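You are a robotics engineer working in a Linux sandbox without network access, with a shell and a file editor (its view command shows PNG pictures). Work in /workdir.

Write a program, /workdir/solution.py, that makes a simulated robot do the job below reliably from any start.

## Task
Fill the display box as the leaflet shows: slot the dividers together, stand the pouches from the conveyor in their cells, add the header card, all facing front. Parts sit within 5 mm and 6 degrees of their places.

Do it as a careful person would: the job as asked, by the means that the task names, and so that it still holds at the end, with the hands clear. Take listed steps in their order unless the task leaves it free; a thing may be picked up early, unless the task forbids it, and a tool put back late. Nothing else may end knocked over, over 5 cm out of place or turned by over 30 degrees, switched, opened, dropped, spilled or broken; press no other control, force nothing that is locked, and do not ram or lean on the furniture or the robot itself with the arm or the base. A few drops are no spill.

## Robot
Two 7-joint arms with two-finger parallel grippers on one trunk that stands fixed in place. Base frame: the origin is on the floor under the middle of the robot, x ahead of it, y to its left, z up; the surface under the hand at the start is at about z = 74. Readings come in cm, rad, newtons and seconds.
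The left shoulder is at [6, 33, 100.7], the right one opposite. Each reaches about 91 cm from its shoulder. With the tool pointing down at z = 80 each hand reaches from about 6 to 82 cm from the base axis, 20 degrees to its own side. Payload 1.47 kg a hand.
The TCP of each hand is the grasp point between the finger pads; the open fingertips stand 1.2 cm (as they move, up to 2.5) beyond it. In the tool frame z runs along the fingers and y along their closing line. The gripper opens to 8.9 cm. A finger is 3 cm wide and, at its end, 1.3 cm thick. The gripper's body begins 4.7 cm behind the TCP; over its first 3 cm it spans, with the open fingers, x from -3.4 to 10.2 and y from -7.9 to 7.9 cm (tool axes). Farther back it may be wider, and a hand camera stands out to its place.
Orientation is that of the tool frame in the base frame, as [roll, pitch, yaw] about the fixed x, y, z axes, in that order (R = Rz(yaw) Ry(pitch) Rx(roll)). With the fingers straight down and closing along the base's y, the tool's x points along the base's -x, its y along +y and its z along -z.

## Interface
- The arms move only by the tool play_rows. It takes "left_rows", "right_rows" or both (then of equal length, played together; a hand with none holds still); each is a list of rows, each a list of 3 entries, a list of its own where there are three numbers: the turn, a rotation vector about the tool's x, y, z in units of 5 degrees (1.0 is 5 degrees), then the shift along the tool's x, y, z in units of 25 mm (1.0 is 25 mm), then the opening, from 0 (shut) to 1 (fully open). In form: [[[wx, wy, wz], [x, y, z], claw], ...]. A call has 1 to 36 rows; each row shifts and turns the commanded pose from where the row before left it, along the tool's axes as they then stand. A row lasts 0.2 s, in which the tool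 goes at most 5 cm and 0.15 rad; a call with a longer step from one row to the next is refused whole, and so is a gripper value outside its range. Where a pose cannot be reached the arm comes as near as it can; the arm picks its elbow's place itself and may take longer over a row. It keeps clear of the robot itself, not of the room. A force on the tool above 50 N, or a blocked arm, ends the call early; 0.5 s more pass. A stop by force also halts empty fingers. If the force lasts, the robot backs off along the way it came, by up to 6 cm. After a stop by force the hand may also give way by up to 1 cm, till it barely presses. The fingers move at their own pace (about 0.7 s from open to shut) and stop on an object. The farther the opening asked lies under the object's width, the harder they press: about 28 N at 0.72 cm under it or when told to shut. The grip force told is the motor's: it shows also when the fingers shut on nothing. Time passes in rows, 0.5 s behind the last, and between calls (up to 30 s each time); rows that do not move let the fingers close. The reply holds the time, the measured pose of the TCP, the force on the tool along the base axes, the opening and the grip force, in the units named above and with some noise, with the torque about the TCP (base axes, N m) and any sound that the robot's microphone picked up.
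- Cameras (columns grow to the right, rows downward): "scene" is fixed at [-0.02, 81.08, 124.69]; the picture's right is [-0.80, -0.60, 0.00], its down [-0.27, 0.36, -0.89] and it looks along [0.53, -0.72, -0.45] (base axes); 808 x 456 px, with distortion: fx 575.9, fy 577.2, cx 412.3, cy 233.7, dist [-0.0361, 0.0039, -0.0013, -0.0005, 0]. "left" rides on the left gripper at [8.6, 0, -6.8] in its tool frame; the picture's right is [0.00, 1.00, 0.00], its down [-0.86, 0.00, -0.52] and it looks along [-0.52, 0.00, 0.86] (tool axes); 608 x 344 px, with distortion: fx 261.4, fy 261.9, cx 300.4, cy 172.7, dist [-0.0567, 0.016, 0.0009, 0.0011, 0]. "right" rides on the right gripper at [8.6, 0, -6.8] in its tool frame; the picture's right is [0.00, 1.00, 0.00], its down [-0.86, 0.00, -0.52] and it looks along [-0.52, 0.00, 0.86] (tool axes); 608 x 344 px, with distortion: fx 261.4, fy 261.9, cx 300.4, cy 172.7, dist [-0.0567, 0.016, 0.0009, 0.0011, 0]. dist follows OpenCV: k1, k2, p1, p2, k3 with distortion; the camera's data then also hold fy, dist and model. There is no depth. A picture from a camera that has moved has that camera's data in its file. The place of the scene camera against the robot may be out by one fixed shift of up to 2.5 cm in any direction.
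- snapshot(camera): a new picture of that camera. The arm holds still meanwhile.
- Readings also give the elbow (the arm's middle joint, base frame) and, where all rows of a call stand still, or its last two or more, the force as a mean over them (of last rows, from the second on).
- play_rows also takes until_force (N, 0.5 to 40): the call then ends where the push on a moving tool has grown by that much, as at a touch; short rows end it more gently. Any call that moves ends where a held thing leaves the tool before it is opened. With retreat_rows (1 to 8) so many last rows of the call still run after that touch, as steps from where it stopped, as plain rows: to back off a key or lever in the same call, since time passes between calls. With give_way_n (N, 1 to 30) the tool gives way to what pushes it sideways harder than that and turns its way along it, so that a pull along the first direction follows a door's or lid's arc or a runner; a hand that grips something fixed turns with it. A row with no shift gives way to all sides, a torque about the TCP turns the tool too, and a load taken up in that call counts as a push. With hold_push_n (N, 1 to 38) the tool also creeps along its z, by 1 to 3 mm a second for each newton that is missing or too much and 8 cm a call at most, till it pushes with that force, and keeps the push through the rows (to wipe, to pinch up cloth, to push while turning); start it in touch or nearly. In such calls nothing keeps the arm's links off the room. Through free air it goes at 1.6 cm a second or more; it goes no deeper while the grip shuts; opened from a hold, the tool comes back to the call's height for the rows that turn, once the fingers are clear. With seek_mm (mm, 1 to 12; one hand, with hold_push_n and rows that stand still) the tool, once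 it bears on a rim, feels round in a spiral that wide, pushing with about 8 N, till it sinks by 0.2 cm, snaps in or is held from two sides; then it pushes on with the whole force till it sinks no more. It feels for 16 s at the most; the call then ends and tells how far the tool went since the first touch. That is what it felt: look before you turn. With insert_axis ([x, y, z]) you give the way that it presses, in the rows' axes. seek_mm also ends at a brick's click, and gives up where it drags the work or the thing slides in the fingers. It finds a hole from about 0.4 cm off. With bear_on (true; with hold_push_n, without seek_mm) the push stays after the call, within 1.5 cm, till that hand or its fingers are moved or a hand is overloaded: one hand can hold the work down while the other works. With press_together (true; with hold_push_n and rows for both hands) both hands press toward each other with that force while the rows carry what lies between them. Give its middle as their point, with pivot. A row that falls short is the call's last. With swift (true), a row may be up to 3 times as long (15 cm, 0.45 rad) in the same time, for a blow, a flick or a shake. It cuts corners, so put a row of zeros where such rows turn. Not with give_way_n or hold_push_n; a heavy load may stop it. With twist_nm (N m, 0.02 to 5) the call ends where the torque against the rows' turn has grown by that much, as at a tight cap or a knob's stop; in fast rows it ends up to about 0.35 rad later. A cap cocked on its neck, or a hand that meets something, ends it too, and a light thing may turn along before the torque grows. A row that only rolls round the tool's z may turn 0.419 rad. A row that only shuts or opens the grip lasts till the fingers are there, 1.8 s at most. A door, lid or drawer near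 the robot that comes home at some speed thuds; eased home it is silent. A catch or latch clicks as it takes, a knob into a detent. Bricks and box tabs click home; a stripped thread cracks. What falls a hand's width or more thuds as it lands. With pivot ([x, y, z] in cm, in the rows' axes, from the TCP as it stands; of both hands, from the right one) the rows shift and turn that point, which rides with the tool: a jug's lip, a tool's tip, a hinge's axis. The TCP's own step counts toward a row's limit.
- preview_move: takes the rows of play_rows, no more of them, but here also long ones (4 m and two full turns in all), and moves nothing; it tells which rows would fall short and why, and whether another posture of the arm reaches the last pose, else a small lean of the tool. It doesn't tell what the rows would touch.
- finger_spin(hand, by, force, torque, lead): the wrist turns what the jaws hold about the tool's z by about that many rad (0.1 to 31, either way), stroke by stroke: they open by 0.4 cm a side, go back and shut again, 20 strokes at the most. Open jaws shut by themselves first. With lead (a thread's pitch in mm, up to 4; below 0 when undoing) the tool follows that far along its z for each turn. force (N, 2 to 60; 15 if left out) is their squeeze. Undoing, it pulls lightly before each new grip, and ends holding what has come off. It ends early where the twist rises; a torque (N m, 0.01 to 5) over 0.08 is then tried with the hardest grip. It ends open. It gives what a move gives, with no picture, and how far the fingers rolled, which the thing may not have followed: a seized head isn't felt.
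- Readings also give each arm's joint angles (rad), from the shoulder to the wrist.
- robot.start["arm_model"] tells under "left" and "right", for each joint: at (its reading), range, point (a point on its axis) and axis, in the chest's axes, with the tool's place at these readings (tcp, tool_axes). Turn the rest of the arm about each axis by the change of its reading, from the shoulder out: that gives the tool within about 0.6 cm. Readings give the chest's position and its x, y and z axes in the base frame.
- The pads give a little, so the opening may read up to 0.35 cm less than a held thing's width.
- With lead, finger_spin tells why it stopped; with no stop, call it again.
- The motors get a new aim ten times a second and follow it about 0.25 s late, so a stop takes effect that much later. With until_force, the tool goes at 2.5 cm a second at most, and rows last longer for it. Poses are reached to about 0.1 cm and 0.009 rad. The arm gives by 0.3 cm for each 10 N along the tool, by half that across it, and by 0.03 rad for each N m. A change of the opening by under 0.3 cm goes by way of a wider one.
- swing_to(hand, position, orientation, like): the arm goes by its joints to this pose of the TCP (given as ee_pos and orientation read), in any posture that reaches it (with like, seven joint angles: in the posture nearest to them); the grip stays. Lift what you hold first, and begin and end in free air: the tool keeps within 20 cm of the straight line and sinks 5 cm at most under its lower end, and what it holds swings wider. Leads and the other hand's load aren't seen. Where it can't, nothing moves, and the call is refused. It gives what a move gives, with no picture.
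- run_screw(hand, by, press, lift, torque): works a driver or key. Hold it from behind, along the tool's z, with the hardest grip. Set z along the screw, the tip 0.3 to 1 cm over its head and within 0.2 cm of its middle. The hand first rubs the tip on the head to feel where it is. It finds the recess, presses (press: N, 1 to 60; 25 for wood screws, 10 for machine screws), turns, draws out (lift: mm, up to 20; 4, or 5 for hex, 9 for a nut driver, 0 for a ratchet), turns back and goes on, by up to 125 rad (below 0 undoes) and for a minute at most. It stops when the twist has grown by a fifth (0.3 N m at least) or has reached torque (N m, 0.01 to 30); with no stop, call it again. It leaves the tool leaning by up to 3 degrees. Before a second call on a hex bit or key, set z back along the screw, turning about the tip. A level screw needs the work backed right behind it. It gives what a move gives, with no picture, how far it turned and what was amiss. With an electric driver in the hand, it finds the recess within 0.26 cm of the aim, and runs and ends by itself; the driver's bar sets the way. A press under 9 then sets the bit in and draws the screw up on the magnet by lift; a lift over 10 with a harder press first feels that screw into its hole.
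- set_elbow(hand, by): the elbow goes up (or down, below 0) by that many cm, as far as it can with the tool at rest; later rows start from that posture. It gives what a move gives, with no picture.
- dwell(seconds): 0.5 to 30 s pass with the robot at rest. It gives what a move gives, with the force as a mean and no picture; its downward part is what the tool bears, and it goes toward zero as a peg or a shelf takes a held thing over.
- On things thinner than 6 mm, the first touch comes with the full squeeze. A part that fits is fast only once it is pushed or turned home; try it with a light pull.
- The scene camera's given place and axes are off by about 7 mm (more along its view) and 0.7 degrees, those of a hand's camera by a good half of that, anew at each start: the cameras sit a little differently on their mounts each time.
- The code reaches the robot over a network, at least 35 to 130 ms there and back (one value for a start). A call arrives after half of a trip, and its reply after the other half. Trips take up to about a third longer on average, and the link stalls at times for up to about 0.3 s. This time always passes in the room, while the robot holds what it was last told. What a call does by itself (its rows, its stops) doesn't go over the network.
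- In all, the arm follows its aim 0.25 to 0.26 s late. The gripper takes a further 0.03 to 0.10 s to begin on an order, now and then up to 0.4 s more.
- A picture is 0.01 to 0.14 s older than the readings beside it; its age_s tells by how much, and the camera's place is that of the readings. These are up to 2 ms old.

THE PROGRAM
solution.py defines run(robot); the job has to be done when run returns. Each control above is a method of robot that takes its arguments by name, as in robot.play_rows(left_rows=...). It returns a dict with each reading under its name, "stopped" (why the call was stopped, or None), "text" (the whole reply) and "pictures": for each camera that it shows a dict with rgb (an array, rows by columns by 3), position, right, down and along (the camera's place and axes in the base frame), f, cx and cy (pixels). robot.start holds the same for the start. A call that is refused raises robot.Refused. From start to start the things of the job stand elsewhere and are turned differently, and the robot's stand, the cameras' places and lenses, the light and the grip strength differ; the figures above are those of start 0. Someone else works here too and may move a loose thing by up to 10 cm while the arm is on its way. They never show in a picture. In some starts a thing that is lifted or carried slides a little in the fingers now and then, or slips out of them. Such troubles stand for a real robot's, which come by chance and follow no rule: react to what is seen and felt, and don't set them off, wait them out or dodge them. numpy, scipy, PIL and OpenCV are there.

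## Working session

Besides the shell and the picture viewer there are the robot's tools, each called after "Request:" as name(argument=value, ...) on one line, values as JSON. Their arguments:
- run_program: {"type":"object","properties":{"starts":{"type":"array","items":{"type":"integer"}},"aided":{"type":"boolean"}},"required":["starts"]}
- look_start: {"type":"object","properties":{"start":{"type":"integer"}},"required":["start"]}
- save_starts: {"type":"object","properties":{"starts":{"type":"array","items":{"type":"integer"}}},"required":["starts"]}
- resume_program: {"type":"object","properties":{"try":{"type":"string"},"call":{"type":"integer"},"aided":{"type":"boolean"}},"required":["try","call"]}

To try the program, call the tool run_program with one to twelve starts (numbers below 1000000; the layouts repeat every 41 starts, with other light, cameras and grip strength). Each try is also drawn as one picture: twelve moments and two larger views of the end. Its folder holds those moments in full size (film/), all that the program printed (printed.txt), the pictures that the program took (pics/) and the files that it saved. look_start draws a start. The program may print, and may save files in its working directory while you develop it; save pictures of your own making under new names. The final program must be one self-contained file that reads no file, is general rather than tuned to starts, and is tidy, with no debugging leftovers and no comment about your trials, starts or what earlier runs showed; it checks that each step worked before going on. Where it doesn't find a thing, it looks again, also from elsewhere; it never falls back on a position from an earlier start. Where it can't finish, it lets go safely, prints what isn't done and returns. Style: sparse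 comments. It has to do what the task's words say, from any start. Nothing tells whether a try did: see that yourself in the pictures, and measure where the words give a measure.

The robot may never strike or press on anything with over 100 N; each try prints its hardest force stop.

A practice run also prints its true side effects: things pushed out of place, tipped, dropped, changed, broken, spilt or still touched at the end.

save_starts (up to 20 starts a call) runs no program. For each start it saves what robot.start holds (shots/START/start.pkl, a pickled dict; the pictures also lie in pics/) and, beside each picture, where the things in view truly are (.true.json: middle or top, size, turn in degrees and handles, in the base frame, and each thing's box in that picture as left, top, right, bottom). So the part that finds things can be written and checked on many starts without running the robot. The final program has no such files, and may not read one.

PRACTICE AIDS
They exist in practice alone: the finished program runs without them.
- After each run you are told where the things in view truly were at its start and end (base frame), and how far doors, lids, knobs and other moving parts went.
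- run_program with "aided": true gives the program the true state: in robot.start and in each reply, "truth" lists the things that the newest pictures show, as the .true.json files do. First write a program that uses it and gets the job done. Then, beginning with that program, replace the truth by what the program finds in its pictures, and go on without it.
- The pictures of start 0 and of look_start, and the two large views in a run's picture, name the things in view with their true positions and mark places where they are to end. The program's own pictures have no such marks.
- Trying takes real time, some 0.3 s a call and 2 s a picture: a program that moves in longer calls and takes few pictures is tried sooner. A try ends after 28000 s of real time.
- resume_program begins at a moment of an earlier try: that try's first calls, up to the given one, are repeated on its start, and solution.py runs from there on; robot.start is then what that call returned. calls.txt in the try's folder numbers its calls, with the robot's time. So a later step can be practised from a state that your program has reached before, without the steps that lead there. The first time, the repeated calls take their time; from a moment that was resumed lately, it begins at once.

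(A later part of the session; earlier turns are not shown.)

```bash
cd /workdir && cat src/d_arm.py src/e_plan.py
```

```text
# A pose is [x, y, z, yaw, tilt, lean]: fingers down, turned by yaw, tilted about the closing line, leant across it.
def attitude(poses):
    poses = np.asarray(poses, float)
    angles = np.stack([poses[..., -3], -poses[..., -1], 180 + poses[..., -2]], -1)
    return Rot.from_euler("ZXY", angles.reshape(-1, 3), degrees=True).as_matrix().reshape(angles.shape + (3,))


def raised(pose, height):
    return pose + [0, 0, height, 0, 0, 0]


def backed(pose, distance):
    return np.concatenate([pose[..., :3] - attitude(pose)[..., 2] * distance, pose[..., 3:]], -1)


def between(a, b, step, spin):
    """Poses from a, not included, to b."""
    n = int(max(1, np.ceil(np.linalg.norm(b[:3] - a[:3]) / step), np.ceil(np.abs(b[3:] - a[3:]).sum() / spin)))
    return a + (b - a) * np.arange(1, n + 1)[:, None] / n


class Arm:
    def __init__(self, robot, name):
        self.robot, self.name, self.last = robot, name, robot.start
        self.side = 1 if name == "left" else -1
        self.opening, self.mount = FULL_OPEN, np.zeros(6)
        self.load, self.hold, self.held_width, self.release = None, None, 0, FULL_OPEN
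        model = robot.start["arm_model"][name]
        shoulder, elbow, wrist = (np.array(model["point"][k]) for k in (0, 3, 5))
        hand, along = model["tcp"] - wrist, unit(np.array(model["tool_axes"][2]))
        self.shoulder = shoulder + robot.start["chest position"]
        self.upper, self.fore = np.linalg.norm(elbow - shoulder), np.linalg.norm(wrist - elbow)
        self.crank = np.arccos(abs(unit(wrist - elbow) @ model["axis"][4]))
        self.hand_length, self.hand_offset = hand @ along, np.linalg.norm(np.cross(hand, along))
        p, R = self.frame()
        self.camera = (robot.start["pictures"][name]["position"] - p) @ R
        self.aim = self.poses(p, R)
        self.aim[3] += 360 * np.round((self.roll() - self.posture(self.aim)[1]) / 360)

    def read(self, key):
        return np.array(self.last[f"{self.name}_{key}"], float)

    def roll(self):
        return self.side * np.degrees(self.read("joint angles")[6])

    def frame(self):
        return self.read("ee_pos"), Rot.from_euler("xyz", self.read("orientation")).as_matrix()

    def bearing(self, p):
        return np.degrees(np.arctan2(p[..., 1] - self.shoulder[1], p[..., 0] - self.shoulder[0]))

    def poses(self, p, R, near=None):
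        """As poses, with the yaw that the wrist's range allows, or the one nearest to near."""
        yaw, tilt, lean = np.degrees([np.arctan2(-R[..., 0, 1], R[..., 1, 1]), np.arctan2(R[..., 2, 0], -R[..., 2, 2]),
                                      -np.arcsin(np.clip(R[..., 2, 1], -1, 1))])
        near = self.bearing(p) + 180 if near is None else near
        return np.concatenate([p, np.stack([near + wrap(yaw - near), tilt, lean], -1)], -1)

    def measured(self):
        return self.poses(*self.frame(), self.aim[3])

    def posture(self, poses):
        """With the elbow up: the reach left over, the wrist's roll and its bend."""
        def dot(a, b):
            return (a * b).sum(-1, keepdims=True)

        R = attitude(poses)
        x, z = R[..., 0], R[..., 2]
        forearm = base = poses[..., :3] - self.hand_length * z - self.shoulder
        for _ in range(3):
            out = unit(forearm - z * dot(forearm, z))
            line = base - self.hand_offset * out
            span, line = np.sqrt(dot(line, line)), unit(line)
            cosine = (span ** 2 + self.fore ** 2 - self.upper ** 2) / (2 * span * self.fore)
            dip = np.arccos(np.clip(cosine, -1, 1)) + self.crank
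            forearm = np.cos(dip) * line - np.sin(dip) * unit(UP - line * line[..., 2:])
        roll = np.degrees(np.arctan2(dot(np.cross(x, out), z), dot(x, out)))[..., 0]
        level = poses[..., 3] - 180 - self.bearing(poses)
        bend = np.degrees(np.arccos(np.clip(dot(forearm, z), -1, 1)))[..., 0]
        return self.upper + self.fore - span[..., 0], level + wrap(roll - level), bend

    def strain(self, poses):
        """Below 0 where the arm can take the pose; below -3 where it does so with ease."""
        spare, roll, bend = self.posture(poses)
        ahead = np.minimum(poses[..., 0], backed(poses, self.hand_length)[..., 0] + 6)
        return np.max([1.5 - spare, spare - 47.5, 22.5 - ahead, (np.abs(roll) - 160) / 6, (15 - bend) / 4, (bend - 150) / 6], axis=0)

    def effort(self, poses, rise=3):
        """How hard the arm finds it to work at these poses and to draw back or up from them; inf where it can't."""
        strain = self.strain(np.array([poses, backed(poses, 4), raised(poses, rise)]))
        down = -attitude(poses)[..., 2, 2]
        return np.where((strain.max(0) < 0) & (down > 0.25), 0.5 * np.maximum(strain + 3, 0).sum(0) + 2 * (1 - down), np.inf)

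    def play(self, poses, **options):
        """One call. Steers by what was measured; false if it was stopped or fell short."""
        rows = []
        for a, b in zip([self.aim, *poses], poses):
            R = attitude(a)
            rows.append([(Rot.from_matrix(R.T @ attitude(b)).as_rotvec(degrees=True) / 5).tolist(),
                         ((b - a)[:3] @ R / 2.5).tolist(), self.opening / FULL_OPEN])
        self.last = self.robot.play_rows(**{f"{self.name}_rows": rows}, **options)
        off = self.measured() - poses[-1]
        off[3] = wrap(off[3])
        arrived = not self.last["stopped"] and np.abs(off[:3]).max() < 0.9 and np.abs(off[3:]).max() < 2.5
        if arrived:
            self.aim = poses[-1] + 0.6 * off
        else:
            self.aim = self.poses(*self.frame())
            self.aim[3] += 360 * np.round((self.roll() - self.posture(self.aim)[1]) / 360)
        return arrived

    def move(self, *goals, step=4.0, spin=8.0, **options):
        """Along straight legs, with a still row at each corner."""
        poses = [pose for a, b in zip([self.aim, *goals], goals) for pose in (*between(a, b, step, spin), b)][:-1]
        return all(self.play(poses[i:i + 36], **options) and not self.has_lost() for i in range(0, len(poses), 36))

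    def settle(self, goal, within=0.08):
        for _ in range(3):
            off = np.abs(self.measured() - goal)
            if off[:3].max() < within and off[3:].max() < within * 4:
                break
            self.move(goal)

    def grip(self, opening):
        self.opening = opening
        self.play([self.aim])
        return float(self.read("width"))

    def has_lost(self):
        return self.load is not None and (self.read("width") < max(0.1, self.held_width - 1.5)
                                          or "left the tool" in str(self.last["stopped"]))

    def solid(self):
        p, R = self.frame()
        wrist, elbow = p - self.hand_length * R[:, 2], self.read("elbow")
        axes = np.linalg.svd([elbow - wrist])[2].T
        forearm = Blocks.spanning((-self.fore / 2 - 6, self.fore / 2 + 6, -7, 7, -7, 7)).placed((wrist + elbow) / 2, axes)
        return Blocks.joined([hand_blocks(float(self.read("width"))).placed(p, R), forearm])
MARGIN = 1.3


def clearance(blocks, poses, obstacles):
    poses = np.reshape(poses, (-1, 6))
    return blocks.room(poses[:, :3], attitude(poses), obstacles)


class Router:
    """Free ways for the hand's blocks from start to end. toll(points) makes some places dearer."""

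    def __init__(self, arm, start, end, blocks, obstacles, toll=None):
        self.arm, self.ends, self.blocks, self.obstacles = arm, np.array([start, end]), blocks, obstacles
        self.room = clearance(blocks, self.ends, obstacles)
        self.strain = max(0, arm.strain(self.ends).max() + 0.3)
        self.toll = toll or (lambda points: np.ones(points.shape[:-1]))
        self.grace = 0

    def allows(self, poses, gaps):
        """Within the grace distance of an end that is itself tight, the way may be as tight."""
        away = np.linalg.norm(poses[..., None, :3] - self.ends[:, :3], axis=-1)
        needed = self.room - 0.1 + np.clip(0.3 - self.room, 0, 0.3 * away) + 0.2 * np.maximum(away - self.grace, 0)
        ok = gaps >= np.minimum(needed.min(-1), MARGIN)
        if ok.any():
            ok[ok] = self.arm.strain(poses[ok]) <= self.strain
        return ok

    def is_free(self, a, b):
        poses = between(a, b, 1.2, 5)
        return self.allows(poses, clearance(self.blocks, poses, self.obstacles)).all()

    def free_points(self, ticks, angles):
        points = lattice(ticks)
        gaps = self.blocks.placed(np.zeros(3), attitude(angles)).gap_field(self.obstacles, ticks)
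        return self.allows(np.concatenate([points, np.broadcast_to(angles, points.shape)], -1), gaps)

    def cheapest(self, spare):
        """Through a grid: at the first attitude, then turning on the spot, then at the last one."""
        low, high = self.ends[:, :3].min(0) - [spare + 4, spare, 0], self.ends[:, :3].max(0) + [spare / 2, spare, spare + 4]
        ticks = [np.union1d(np.arange(low[k] + 0.01, high[k], 1.7), self.ends[:, k]) for k in range(3)]
        points = lattice(ticks)
        free = np.array([self.free_points(ticks, end[3:]) for end in self.ends])
        nodes = np.full(free.shape, -1)
        nodes[free] = np.arange(free.sum())
        poses = np.concatenate([np.c_[points[f], np.tile(end[3:], (f.sum(), 1))] for f, end in zip(free, self.ends)])
        turning = free[:, ::2, ::2, ::2].all(0)
        for pose in between(np.r_[0, 0, 0, self.ends[0, 3:]], np.r_[0, 0, 0, self.ends[1, 3:]], 1, 15)[:-1]:
            turning &= self.free_points([t[::2] for t in ticks], pose[3:])
        links = [nodes[:, ::2, ::2, ::2][:, turning]]
        for step in list(itertools.product((-1, 0, 1), repeat=3))[:13]:
            pair = np.array([nodes[(..., *(slice(max(s * d, 0), min(s * d, 0) or None) for d in step))] for s in (1, -1)])
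            links.append(pair[:, (pair >= 0).all(0)])
        a, b = np.concatenate(links, 1)
        costs = np.linalg.norm(poses[a, :3] - poses[b, :3], axis=1) * self.toll(poses[:, :3])[a] + 1e-3
        first, node = (nodes[(e, *(np.searchsorted(ticks[k], self.ends[e, k]) for k in range(3)))] for e in (0, 1))
        before = dijkstra(coo_matrix((costs, (a, b)), (len(poses),) * 2), False, first, return_predecessors=True)[1]
        path = []
        while node >= 0:
            path.insert(0, node)
            node = before[node]
        return poses[path] if path[:1] == [first] else None

    def price(self, poses):
        return np.linalg.norm(np.diff(poses[:, :3], axis=0), axis=1) @ self.toll(poses[1:, :3])

    def corners(self):
        """The way as a few straight legs, or None."""
        for self.grace, spare in ((2.5, 9), (9, 9), (9, 22)):
            if self.is_free(*self.ends):
                return [self.ends[1]]
            path = self.cheapest(spare)
            if path is not None:
                break
        else:
            return None
        corners, i = [], 0
        while i < len(path) - 1:
            i = next((j for j in range(len(path) - 1, i + 1, -1)
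                      if self.price(np.vstack([path[i], between(path[i], path[j], 1.7, 360)])) < 1.1 * self.price(path[i:j + 1]) + 1
                      and self.is_free(path[i], path[j])), i + 1)
            corners.append(path[i])
        return corners


def viewpoints(arm, thing, distances, obstacles, screens, unlike, rng):
    """Poses from which the arm's camera shows the thing well, and not as the pictures in unlike do: (merit, pose)."""
    n = 700
    R = attitude(np.c_[rng.uniform(0, 360, n), rng.uniform(-28, 30, n), np.zeros(n)])
    sight = unit(np.c_[np.full(n, -0.35), rng.uniform(-0.7, 0.7, n), np.ones(n)]) * rng.uniform(*distances, (n, 1))
    poses = arm.poses(thing.p - (R @ (arm.camera + sight)[..., None])[..., 0], R)
    poses = poses[(arm.strain(poses) < -0.5) & (arm.posture(poses)[0] < 40)]
    if len(poses):
        poses = poses[clearance(hand_blocks(FULL_OPEN), poses, obstacles) > MARGIN + 0.3]
    if not len(poses):
        return []
    R = attitude(poses)
    eyes = poses[:, :3] + R @ arm.camera
    k = rng.permutation(len(thing.point))[:48]
    rays = thing.world(thing.point[k]) - eyes[:, None]
    distance, rays = np.linalg.norm(rays, axis=2), unit(rays)
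    q = rays @ R
    framed = (q[..., 0] < -0.02 * q[..., 2]) & (q[..., 0] > -0.78 * q[..., 2]) & (np.abs(q[..., 1]) < q[..., 2] - 0.4 * q[..., 0])
    shown = framed & (screens.hit(eyes[:, None], rays) > distance - 0.9)
    size = shown * thing.area[k] * np.maximum(-(rays * (thing.normal[k] @ thing.R.T)).sum(2), 0) / distance
    merit = np.log(size.sum(1) + 1e-3) + 4 * framed.mean(1) - 0.15 * np.maximum(arm.strain(poses) + 3, 0)
    merit -= 0.01 * np.linalg.norm(poses[:, :3] - arm.aim[:3], axis=1) + 0.002 * np.abs(poses[:, 3:] - arm.aim[3:]).sum(1)
    for picture in unlike:
        merit -= 2 * np.exp(-(1 - unit(eyes - thing.p) @ unit(picture.frame()[0] - thing.p)) / 0.15)
    return [(merit[k], poses[k]) for k in np.argsort(-merit)[:5]]


class Grasps:
    """Ways to grip a part, from rows of (the tool's pose in the part's frame as it comes, the same once it holds, cost).

    width: what the fingers then hold. openings: those to come with. plunge: how much deeper to go, till the fingertips touch.
    """

    def __init__(self, rows, width, openings, plunge=0.0):
        self.p, self.R, self.held_p, self.held_R, self.cost = map(np.array, zip(*((*a, *b, cost) for a, b, cost in rows)))
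        self.width, self.openings, self.plunge = width, openings, plunge

    def __getitem__(self, k):
        some = copy.copy(self)
        some.p, some.R, some.held_p, some.held_R, some.cost = (a[k] for a in (self.p, self.R, self.held_p, self.held_R, self.cost))
        return some

    def frames(self, p, R):
        return p + (R @ self.p[..., None])[..., 0], R @ self.R

    def poses(self, arm, p, R):
        return arm.poses(*self.frames(p, R))

    def opening(self, p, R, obstacles, margin=0.2):
        """For each, the widest opening with which the hand can come to the part there; 0 if there is none."""
        p, R = self.frames(p, R)
        widest = np.zeros(len(p))
        left = np.flatnonzero(hand_blocks(self.width).room(p, R, obstacles) > margin - 0.18)
        for width in sorted(self.openings, reverse=True):
            k = left[widest[left] == 0]
            for back in (0, 2, 4):
                k = k[hand_blocks(width).room(p[k] - back * R[k, :, 2], R[k], obstacles) > margin]
            widest[k] = width
        return widest


def pinch(point, inward, tilt, yaw, depth, skew=0):
    """The tool's pose with its fingers on both faces, that deep over the edge at point, as it comes and once it holds.

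    inward is an angle from down. Fingers that come askew to the faces swing the part into line as they lift it.
    """
    edge = turn("x", inward)
    half = (depth - np.sin(np.radians(abs(tilt)))) / 2
    frames = [edge @ turn("y", angle) @ attitude([yaw, tilt, 0]) for angle in (skew, 0)]
    return [(point - edge @ UP * half + R[:, 2] * (half / np.cos(np.radians(tilt)) - finger_tip(0)), R) for R in frames]


@functools.lru_cache(None)
def top_pinches(kind):
    """The grasps with which a part goes into its place."""
    pouch, half = kind == "pouch", make_part(kind).half
    sides = (0, -1.7, 1.7) if pouch else np.arange(-2, 3) * ROW_PITCH
    rows = [(*pinch(np.array([0, y, half[2]]), 0, tilt, yaw, depth), 0.05 * abs(tilt) + 2 * bool(y) + 0.1 * abs(y) + 3 - depth)
            for y, tilt, yaw, depth in itertools.product(sides, range(-35, 36, 5), (90, 270), (1.55,) if pouch else (3.2, 1.9))
            if abs(y) < half[1] - 1.5]
    return Grasps(rows, 0.3, (3.5, 2.2) if pouch else (2.0, 1.4))


def edge_pinches(thing, skew, depths, openings):
    """The fingers on both faces: anywhere round a card's edge, or on a pouch's seal."""
    _, y, z = thing.half
    if thing.kind == "pouch":
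        spots = [((0, s * y, z + 0.1), -90 * s) for s in (-1, 1)] + [((0, s * (y - 0.6), z), 0) for s in (-1, 1)]
    else:
        spots = [((0, u, s * z), 90 - 90 * s) for s in (-1, 1) for u in np.linspace(0.8 - y, y - 0.8, int(1.6 * y))]
        spots += [((0, s * y, v), -90 * s) for s in (-1, 1) for v in np.linspace(0.8 - z, z - 0.8, int(z))]
    tilts = range(-30, 31, 15) if skew else range(-60, 61, 15)
    rows = [(*pinch(np.array(point), inward, tilt, yaw, depth, angle), 0.03 * abs(tilt) + 0.1 * np.linalg.norm(point) + 3 - depth + skew / 15)
            for (point, inward), tilt, yaw, depth, angle in itertools.product(spots, tilts, (90, 270), depths, {skew, -skew})]
    return Grasps(rows, 0.3, openings)


def clamps(width, closing, spots, depths, openings, plunge=0.0):
    """The fingers on two opposite sides of a part that is that wide along its closing axis, from all round."""
    base = {"x": turn("z", 90), "y": EYE3, "z": turn("x", 90)}[closing]
    rows = []
    for spot, depth, flip, angle in itertools.product(spots, depths, (0, 180), range(0, 360, 15)):
        R = base @ turn("y", angle) @ turn("z", flip)
        pose = spot + R[:, 2] * (depth - finger_tip(width)), R
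        if not plunge or abs(R[0, 2]) > (0.99 if depth < 0.5 else 0.7):
            rows.append((pose, pose, 3 - depth + 0.1 * np.linalg.norm(spot)))
    return Grasps(rows, width, openings, plunge)


@functools.lru_cache(None)
def rescue_grasps(kind):
    """Sets of grasps for a part that has fallen."""
    thing = make_part(kind)
    if kind == "pouch":
        sets = [edge_pinches(thing, 0, (1.7,), (3.5, 2.2, 1.4)), edge_pinches(thing, 25, (1.7,), (3.5, 2.4)),
                clamps(4.7, "y", [z * UP for z in (-3, -1, 1)], (0.5, 0.9, 1.8), (FULL_OPEN, 7.8)),
                clamps(3.2, "x", [-3.2 * UP], (0.4, 1.5), (5.5, 4.4))]
    else:
        sets = [edge_pinches(thing, 0, (3, 1.7), (3.5, 2.2, 1.4)), edge_pinches(thing, 17, (2,), (3.5, 2.0)),
                edge_pinches(thing, 32, (2,), (3.5, 2.5)), edge_pinches(thing, 47, (2.4,), (4.2, 3.3))]
    if "divider" in kind:
        spots = [y * EYE3[1] for y in np.linspace(1 - thing.half[1], thing.half[1] - 1, 11)]
        sets.append(clamps(2 * thing.half[2], "z", spots, (-0.35, 0.3, 1.2), (6.8, 6.2), 0.8))
    return [grasps[wrist_blocks(grasps.width).room(grasps.p, grasps.R, thing.blocks) > 0.3] for grasps in sets]
```

```bash
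cd /workdir && cat src/f_job.py
```

```text
class Stuck(Exception):
    """The job can't go on."""


CALIBRATION_POSES = [(0, -3, 18, 90, 0), (0, 8, 21, 90, 5), (-2, 0, 23, 180, 22), (0, -8, 21, 270, 5), (0, 3, 18, 270, 0)]


class Workplace:
    """What stands where, and the arms that go and look."""

    def __init__(self, robot):
        self.robot, self.rng = robot, np.random.default_rng(0)
        self.arms = [Arm(robot, "left"), Arm(robot, "right")]
        self.arm = None
        self.box, self.fixtures = make_box(), make_fixtures()
        self.bench, _, self.panel = self.fixtures
        self.cards = [make_divider(kind) for kind in ("long divider", "short divider") for _ in range(2)] + [make_header()]
        self.pouches = [make_pouch(flavour) for flavour in FLAVOURS for _ in range(3)]
        self.unsurveyed = Blocks.spanning((10.5, 25.5, -62, 52, 0, 17), (4, 8, 17, 44, 0, 19), (-7, 7, 17, 44, 0, 6.5),
                                          (-5, 5, -35, -19, 0, 6.5))
        self.strayed, self.grips = [], 0

    def others(self, thing=None):
        return [t for t in (self.box, *self.fixtures, *self.cards, *self.pouches) if t is not thing and t.p is not None]

    def partner(self, arm):
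        return self.arms[arm is self.arms[0]]

    def holder(self):
        return next((arm for arm in self.arms if arm.load), None)

    def surroundings(self, thing, hands=()):
        """All but the thing, with those of these hands that hold something."""
        return Blocks.joined([t.solid() for t in self.others(thing)] + [arm.solid() for arm in hands if arm.load])

    def obstacles(self, arm, but=None):
        sets = [self.surroundings(but), self.partner(arm).solid()]
        if self.box.p is not None:
            sets.append(self.unsurveyed.placed(self.bench.p, self.bench.R))
        return Blocks.joined(sets)

    def picture_of(self, arm, shot):
        fingers = finger_blocks(float(arm.read("width"))).placed(*arm.frame())
        return Picture(shot, arm.mount, Blocks.joined([fingers, self.partner(arm).solid()]))

    def snap(self, arm, subject=None):
        """A new picture; other pouches that it doesn't show where they should be are noted."""
        picture = self.picture_of(arm, self.robot.snapshot(camera=arm.name)["pictures"][arm.name])
        for pouch in self.pouches:
            if pouch.p is not None and pouch not in (subject, *(a.load for a in self.arms)) and pouch not in self.strayed:
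                due, share = agreement(pouch, [picture], self.others(pouch))
                if due > 500 and share < 0.3:
                    self.strayed.append(pouch)
        return picture

    def travel(self, arm, goal):
        """Takes the empty hand to the goal."""
        for _ in range(3):
            if abs(arm.roll() - arm.posture(arm.aim)[1]) > 14 and clearance(hand_blocks(arm.opening), arm.aim, self.obstacles(arm)) > 1:
                arm.last = self.robot.set_elbow(hand=arm.name, by=30 if arm.read("elbow")[2] > arm.shoulder[2] - 10 else 50)
            blocks = Blocks.joined([hand_blocks(arm.opening), finger_blocks(float(arm.read("width")))])
            corners = Router(arm, arm.aim, goal, blocks, self.obstacles(arm)).corners()
            if corners is None:
                return False
            if arm.move(*corners):
                return True
        return False

    def park(self, arm):
        rest = np.array([36, arm.side * 56, 110, 180 + arm.side * 30, 0, 0], float)
        if np.linalg.norm(arm.aim[:3] - rest[:3]) > 3 and not self.travel(arm, rest):
            raise Stuck(f"the {arm.name} arm can't get out of the way")

    def use(self, arm):
        self.arm = arm
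        if self.partner(arm).load is None:
            self.park(self.partner(arm))

    def let_go(self, arm):
        arm.load = None
        arm.grip(arm.release)
        arm.move(backed(arm.aim, 4.5), step=1.5)

    def look(self, thing, unlike=(), distances=None, arms=None):
        """Goes where the thing shows well and takes a picture. Gives a list with that picture, if any."""
        distances = distances or (19, 17 + 1.5 * thing.radius)
        screens = self.surroundings(thing, self.arms)
        options = []
        for arm in arms or [arm for arm in self.arms if not arm.load]:
            obstacles = Blocks.joined([screens, thing.solid(), self.unsurveyed.placed(self.bench.p, self.bench.R)])
            options += [(merit - 0.5 * (arm is not self.arm), pose, arm)
                        for merit, pose in viewpoints(arm, thing, distances, obstacles, screens, unlike, self.rng)]
        for _, pose, arm in sorted(options, key=lambda option: -option[0]):
            self.use(arm)
            arm.opening = FULL_OPEN
            if self.travel(arm, pose):
                return [self.snap(arm, thing)]
        return []

    def find_box(self):
        pictures = [self.picture_of(arm, self.robot.start["pictures"][arm.name]) for arm in self.arms]
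        lookouts = [(arm, [x, arm.side * y, 114, 180, 30, 0]) for x, y in ((38, 22), (50, 35)) for arm in self.arms]
        while True:
            R = turn("z", self.rng.uniform(-40, 40, 3000))
            found = Evidence(self.box, pictures, []).search(
                R, np.full(len(R), TABLE), lambda p: np.hypot(p[:, 0] - 45, p[:, 1]) < 45, [1.5, 1.5, 0, 0, 0, 8], self.rng)
            if found:
                _, self.box.p, self.box.R = found[0]
                due, share = agreement(self.box, pictures, [])
                if due > 6000 and share > 0.9:
                    return self.fit_box(pictures, [2, 2, 0.003, 0.003, 0.003, 5])
            self.box.p = None
            if not lookouts:
                raise Stuck("the box is not in sight")
            arm, pose = lookouts.pop(0)
            self.travel(arm, np.array(pose, float))
            pictures.append(self.snap(arm))

    def fit_box(self, pictures, slack, **options):
        """Fits the box; what is in it goes along, and during the survey so does the bench. Gives the share of edges that agree."""
        parts = [t for t in self.others(self.box) if t not in self.fixtures]
        inside = [(t, self.box.local(t.p), self.box.R.T @ t.R) for t in parts if t.done]
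        share = refine(self.box, pictures, parts, slack, **options)
        for thing, p, R in inside:
            thing.p, thing.R = self.box.world(p), self.box.R @ R
        for fixture in [self.panel] if self.grips else self.fixtures:
            fixture.p, fixture.R = self.box.p, self.box.R
        return share

    def track_box(self, arm):
        """The box has play between its stops, and a knock can lift it out of them."""
        pictures = [self.snap(arm)]
        if self.fit_box(pictures, [0.04, 0.04, 0.002, 0.002, 0.002, 0.1], reaches=(3, 2.5)) < 0.5:
            pose = arm.aim
            for shift in ([0, 5, 5, 0, 0, 0], [0, -5, 5, 0, 0, 0]):
                arm.move(raised(pose, 3), pose + shift, until_force=8)
                pictures.append(self.snap(arm))
            arm.move(raised(pose, 3), until_force=8)
            self.fit_box(pictures, [1, 1, 0.3, 1.5, 1.5, 3], reaches=(30, 20, 14, 8, 4, 2.5))

    def calibrate(self, arm):
        """Pictures of the box from all round, which tell how this camera sits on its mount."""
        self.use(arm)
        arm.opening, pictures = FULL_OPEN, []
        for x, y, z, yaw, tilt in CALIBRATION_POSES[::arm.side]:
            pose = arm.poses(self.box.world(np.array([x, y, z])), self.box.R @ attitude([yaw, tilt, 0]))
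            while arm.strain(pose) > -1.5 and pose[0] > 25:
                pose[:2] += unit(arm.shoulder[:2] - pose[:2])
            if self.travel(arm, pose):
                pictures.append(self.snap(arm))
        return pictures

    def survey(self):
        """Finds the box, the cameras' corrections and every part."""
        self.find_box()
        stations = {self.arms[1]: [(18, -12), (18, -40), (0, -27)], self.arms[0]: [(18, 13), (18, 38), (-1, 30)]}
        boxed, pictures = [], []
        for arm in stations:
            boxed += self.calibrate(arm)
            share = self.fit_box(boxed, [1, 1, 0.003, 0.003, 0.003, 2], mounts=[a.mount for a in self.arms], reaches=(14, 8, 4, 2.5, 2.5))
            if share < 0.6:
                raise Stuck("the box can't be measured")
            pictures += self.scan(stations[arm], [], [arm])
        pictures += [boxed[k] for k in (1, 3, -4, -2)]
        for _ in range(3):
            for thing in self.cards[::-1][:1] + self.cards[:4] + self.pouches:
                if thing.p is None:
                    self.find_delivered(thing, pictures)
            missing = [t for t in self.cards + self.pouches if t.p is None]
            if not missing:
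                self.unsurveyed = Blocks.spanning()
                return
            for arm in stations:
                pictures += self.scan(stations[arm], pictures, [arm])
        raise Stuck(f"a {missing[0].name} is not in sight")

    def scan(self, spots, unlike, arms=None):
        """A wide picture of each spot (x, y in the bench's frame)."""
        probe, pictures = make_pouch("red"), []
        for x, y in spots:
            probe.p = self.bench.world(np.array([x, y, 5.5 + BELT_TOP * (x > 12)]))
            probe.R = turn("y", 60)
            pictures += self.look(probe, unlike, (30, 36), arms)
        return pictures

    def find_delivered(self, thing, pictures):
        """Finds a pouch that stands on the belt, or a card that stands in a rack."""
        def within(p):
            x, y = self.box.local(p)[:, :2].T
            return (np.abs(x - BELT_MIDDLE) < 7) & (np.abs(y) < 70) if pouch else (np.abs(x) < 11) & (np.abs(np.abs(y) - 35) < 17)

        pouch, n = thing.kind == "pouch", 2500
        R = self.box.R @ turn("z", self.rng.uniform(-180, 180, n) if pouch else self.rng.normal(0, 2, n))
        level = self.box.p[2] + (BELT_TOP if pouch else RACK_FLOOR)
        freedom = [1, 1, 0, 0, 0, 30] if pouch else [0.8, 1.5, 0, 0, 0, 2]
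        evidence = Evidence(thing, pictures, self.others(thing))
        for _, thing.p, thing.R in evidence.search(R, np.full(n, level), within, freedom, self.rng, keep=5)[:2]:
            if self.confirm(thing, pictures, thing.play):
                return
        thing.p = None

    def confirm(self, thing, pictures, slack):
        """Fits a pose that is about right, turns the part round if its print or slots say so, and tells whether all agrees."""
        others = self.others(thing)
        edges = refine(thing, pictures, others, slack)
        if thing.kind == "pouch":
            R, match = thing.R, likelihood(thing, pictures, others)
            thing.R = R @ turn("z", 180)
            if likelihood(thing, pictures, others) < match + 50:
                thing.R = R
        elif "divider" in thing.kind and slots_shown(thing, pictures) < -0.8:
            thing.R = thing.R @ turn("y", 180)
        due, share = agreement(thing, pictures, others)
        return due > 150 and share > 0.62 and edges > 0.4

    def has_stayed(self, thing, picture):
        """Whether a picture from straight above the part still shows it where it was."""
        others = self.others(thing)
        due, share = agreement(thing, [picture], others)
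        if self.in_box(thing) or not self.is_standing(thing):
            return due < 300 or share > 0.4
        shifts = lattice([np.linspace(-3, 3, 9)] * 2 + [[0]]).reshape(-1, 3)
        scores = Evidence(thing, [picture], others).score(thing.p + shifts, np.tile(thing.R, (len(shifts), 1, 1)))
        return due < 300 or share > 0.55 and scores[np.linalg.norm(shifts, axis=1) < 1.2].max() > scores.max() - 1

    def locate(self, thing):
        """Looks closely at where the part should be, and searches if it isn't there. Gives the pictures."""
        before, pictures = (thing.p, thing.R), []
        if thing in self.strayed:
            self.strayed.remove(thing)
        if thing.fallen:
            return self.hunt(thing, pictures)
        for _ in range(2):
            pictures += self.look(thing, pictures)
        if self.is_standing(thing) and self.confirm(thing, pictures, thing.play):
            return pictures
        thing.p, thing.R = before
        if self.pin_down(thing, pictures, before[1]):
            return pictures
        thing.p, thing.R = before
        return self.hunt(thing, pictures)

    def in_box(self, thing):
        return (np.abs(self.box.local(thing.p)[:2]) < [8, 13]).all()

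    def level_under(self, thing):
        """The height of what an upright part would stand on there."""
        x, y, _ = self.bench.local(thing.p)
        racked = thing.kind != "pouch" and abs(x) < 7 and 20 < abs(y) < 38
        return FLOOR if self.in_box(thing) else BELT_TOP if abs(x - BELT_MIDDLE) < 6 else RACK_FLOOR if racked else 0

    def is_standing(self, thing):
        upright = thing.R[2, 2] > (0.9999 if thing.kind == "pouch" else 0.99)
        return upright and abs(thing.p[2] - thing.half[2] - TABLE - self.level_under(thing)) < 0.3 and not self.holder()

    def hunt(self, thing, pictures):
        """Searches for a part, lying or standing, in widening circles round its last known place."""
        last, thing.fallen = (thing.p, thing.R), False
        x, y, z = self.bench.local(thing.p)
        rounds = [[(x, y)] * 2, [(x, y - 14), (x, y + 14), (x - 12, y), (x + 10, y)],
                  [(u, v) for u in (20, -2) for v in (-45, -15, 15, 45)]]
        for spots in rounds:
            thing.p = None
            self.unsurveyed = Blocks.spanning((x - 12, x + 12, y - 12, y + 12, 0, min(z + thing.half[2], 18)))
            for spot in spots:
                pictures = pictures + self.scan([spot], pictures[-2:])
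            self.unsurveyed = Blocks.spanning()
            for score, thing.p, thing.R in self.search(thing, pictures, last)[:2]:
                if score < 12:
                    break
                close = self.look(thing)
                close += self.look(thing, close)
                if self.pin_down(thing, close + pictures[-3:], last[1]):
                    self.strayed = [t for t in self.strayed if t is not thing]
                    return close
                pictures = pictures + close
        thing.p, thing.R = last
        raise Stuck(f"a {thing.name} is not in sight")

    def search(self, thing, pictures, last):
        def within(p):
            return ((self.bench.local(p) > [-15, -66, -1]) & (self.bench.local(p) < [45, 66, 7.5 + thing.half[2]])).all(1)

        n, rng = 3000, self.rng
        lying = turn("y", rng.choice([-1, 1], n) * (99 if thing.kind == "pouch" else 90))
        R = np.concatenate([turn("z", rng.uniform(0, 360, n)), turn("z", rng.uniform(0, 360, n)) @ lying,
                            Rot.random(n, rng).as_matrix(), last[1] @ spun(rng.normal(0, 4, (n // 3, 3)))])
        levels = TABLE + rng.choice([0, 0, FLOOR, BELT_TOP, BELT_TOP, RACK_TOP], len(R))
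        return Evidence(thing, pictures, self.others(thing)).search(rng.permutation(R), levels, within, [1, 1, 1, 14, 14, 14], rng)

    def pin_down(self, thing, pictures, likely):
        """Settles which way round a roughly found part is and fits it; tells whether all agrees."""
        evidence = Evidence(thing, pictures, self.others(thing))
        R = np.array([thing.R @ spun(180 * axis) for axis in (np.zeros(3), *EYE3)] * 2)
        p, R, scores = evidence.climb(np.tile(thing.p, (8, 1)), R, [0.9, 0.9, 0.9, 12, 12, 12], self.rng, rounds=20)
        thing.p, thing.R = p[scores.argmax()], R[scores.argmax()]
        if "divider" in thing.kind and thing.R[:, 2] @ likely[:, 2] < 0:
            thing.R = thing.R @ turn("y", 180)
        if not self.confirm(thing, pictures, ANYHOW):
            return False
        standing = TABLE + self.level_under(thing) + thing.half[2]
        if thing.R[2, 2] > 0.996 and abs(thing.p[2] - standing) < 0.5 and not self.holder():
            thing.p[2], thing.R = standing, turn("z", np.degrees(np.arctan2(thing.R[1, 0], thing.R[0, 0])))
            return self.confirm(thing, pictures, thing.play)
        borne = self.holder() or thing.blocks.room(thing.p - 0.5 * UP, thing.R, self.surroundings(thing))[0] < 0.1
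        return bool(borne) and thing.blocks.room(thing.p, thing.R, self.bench.solid())[0] > -0.8
```

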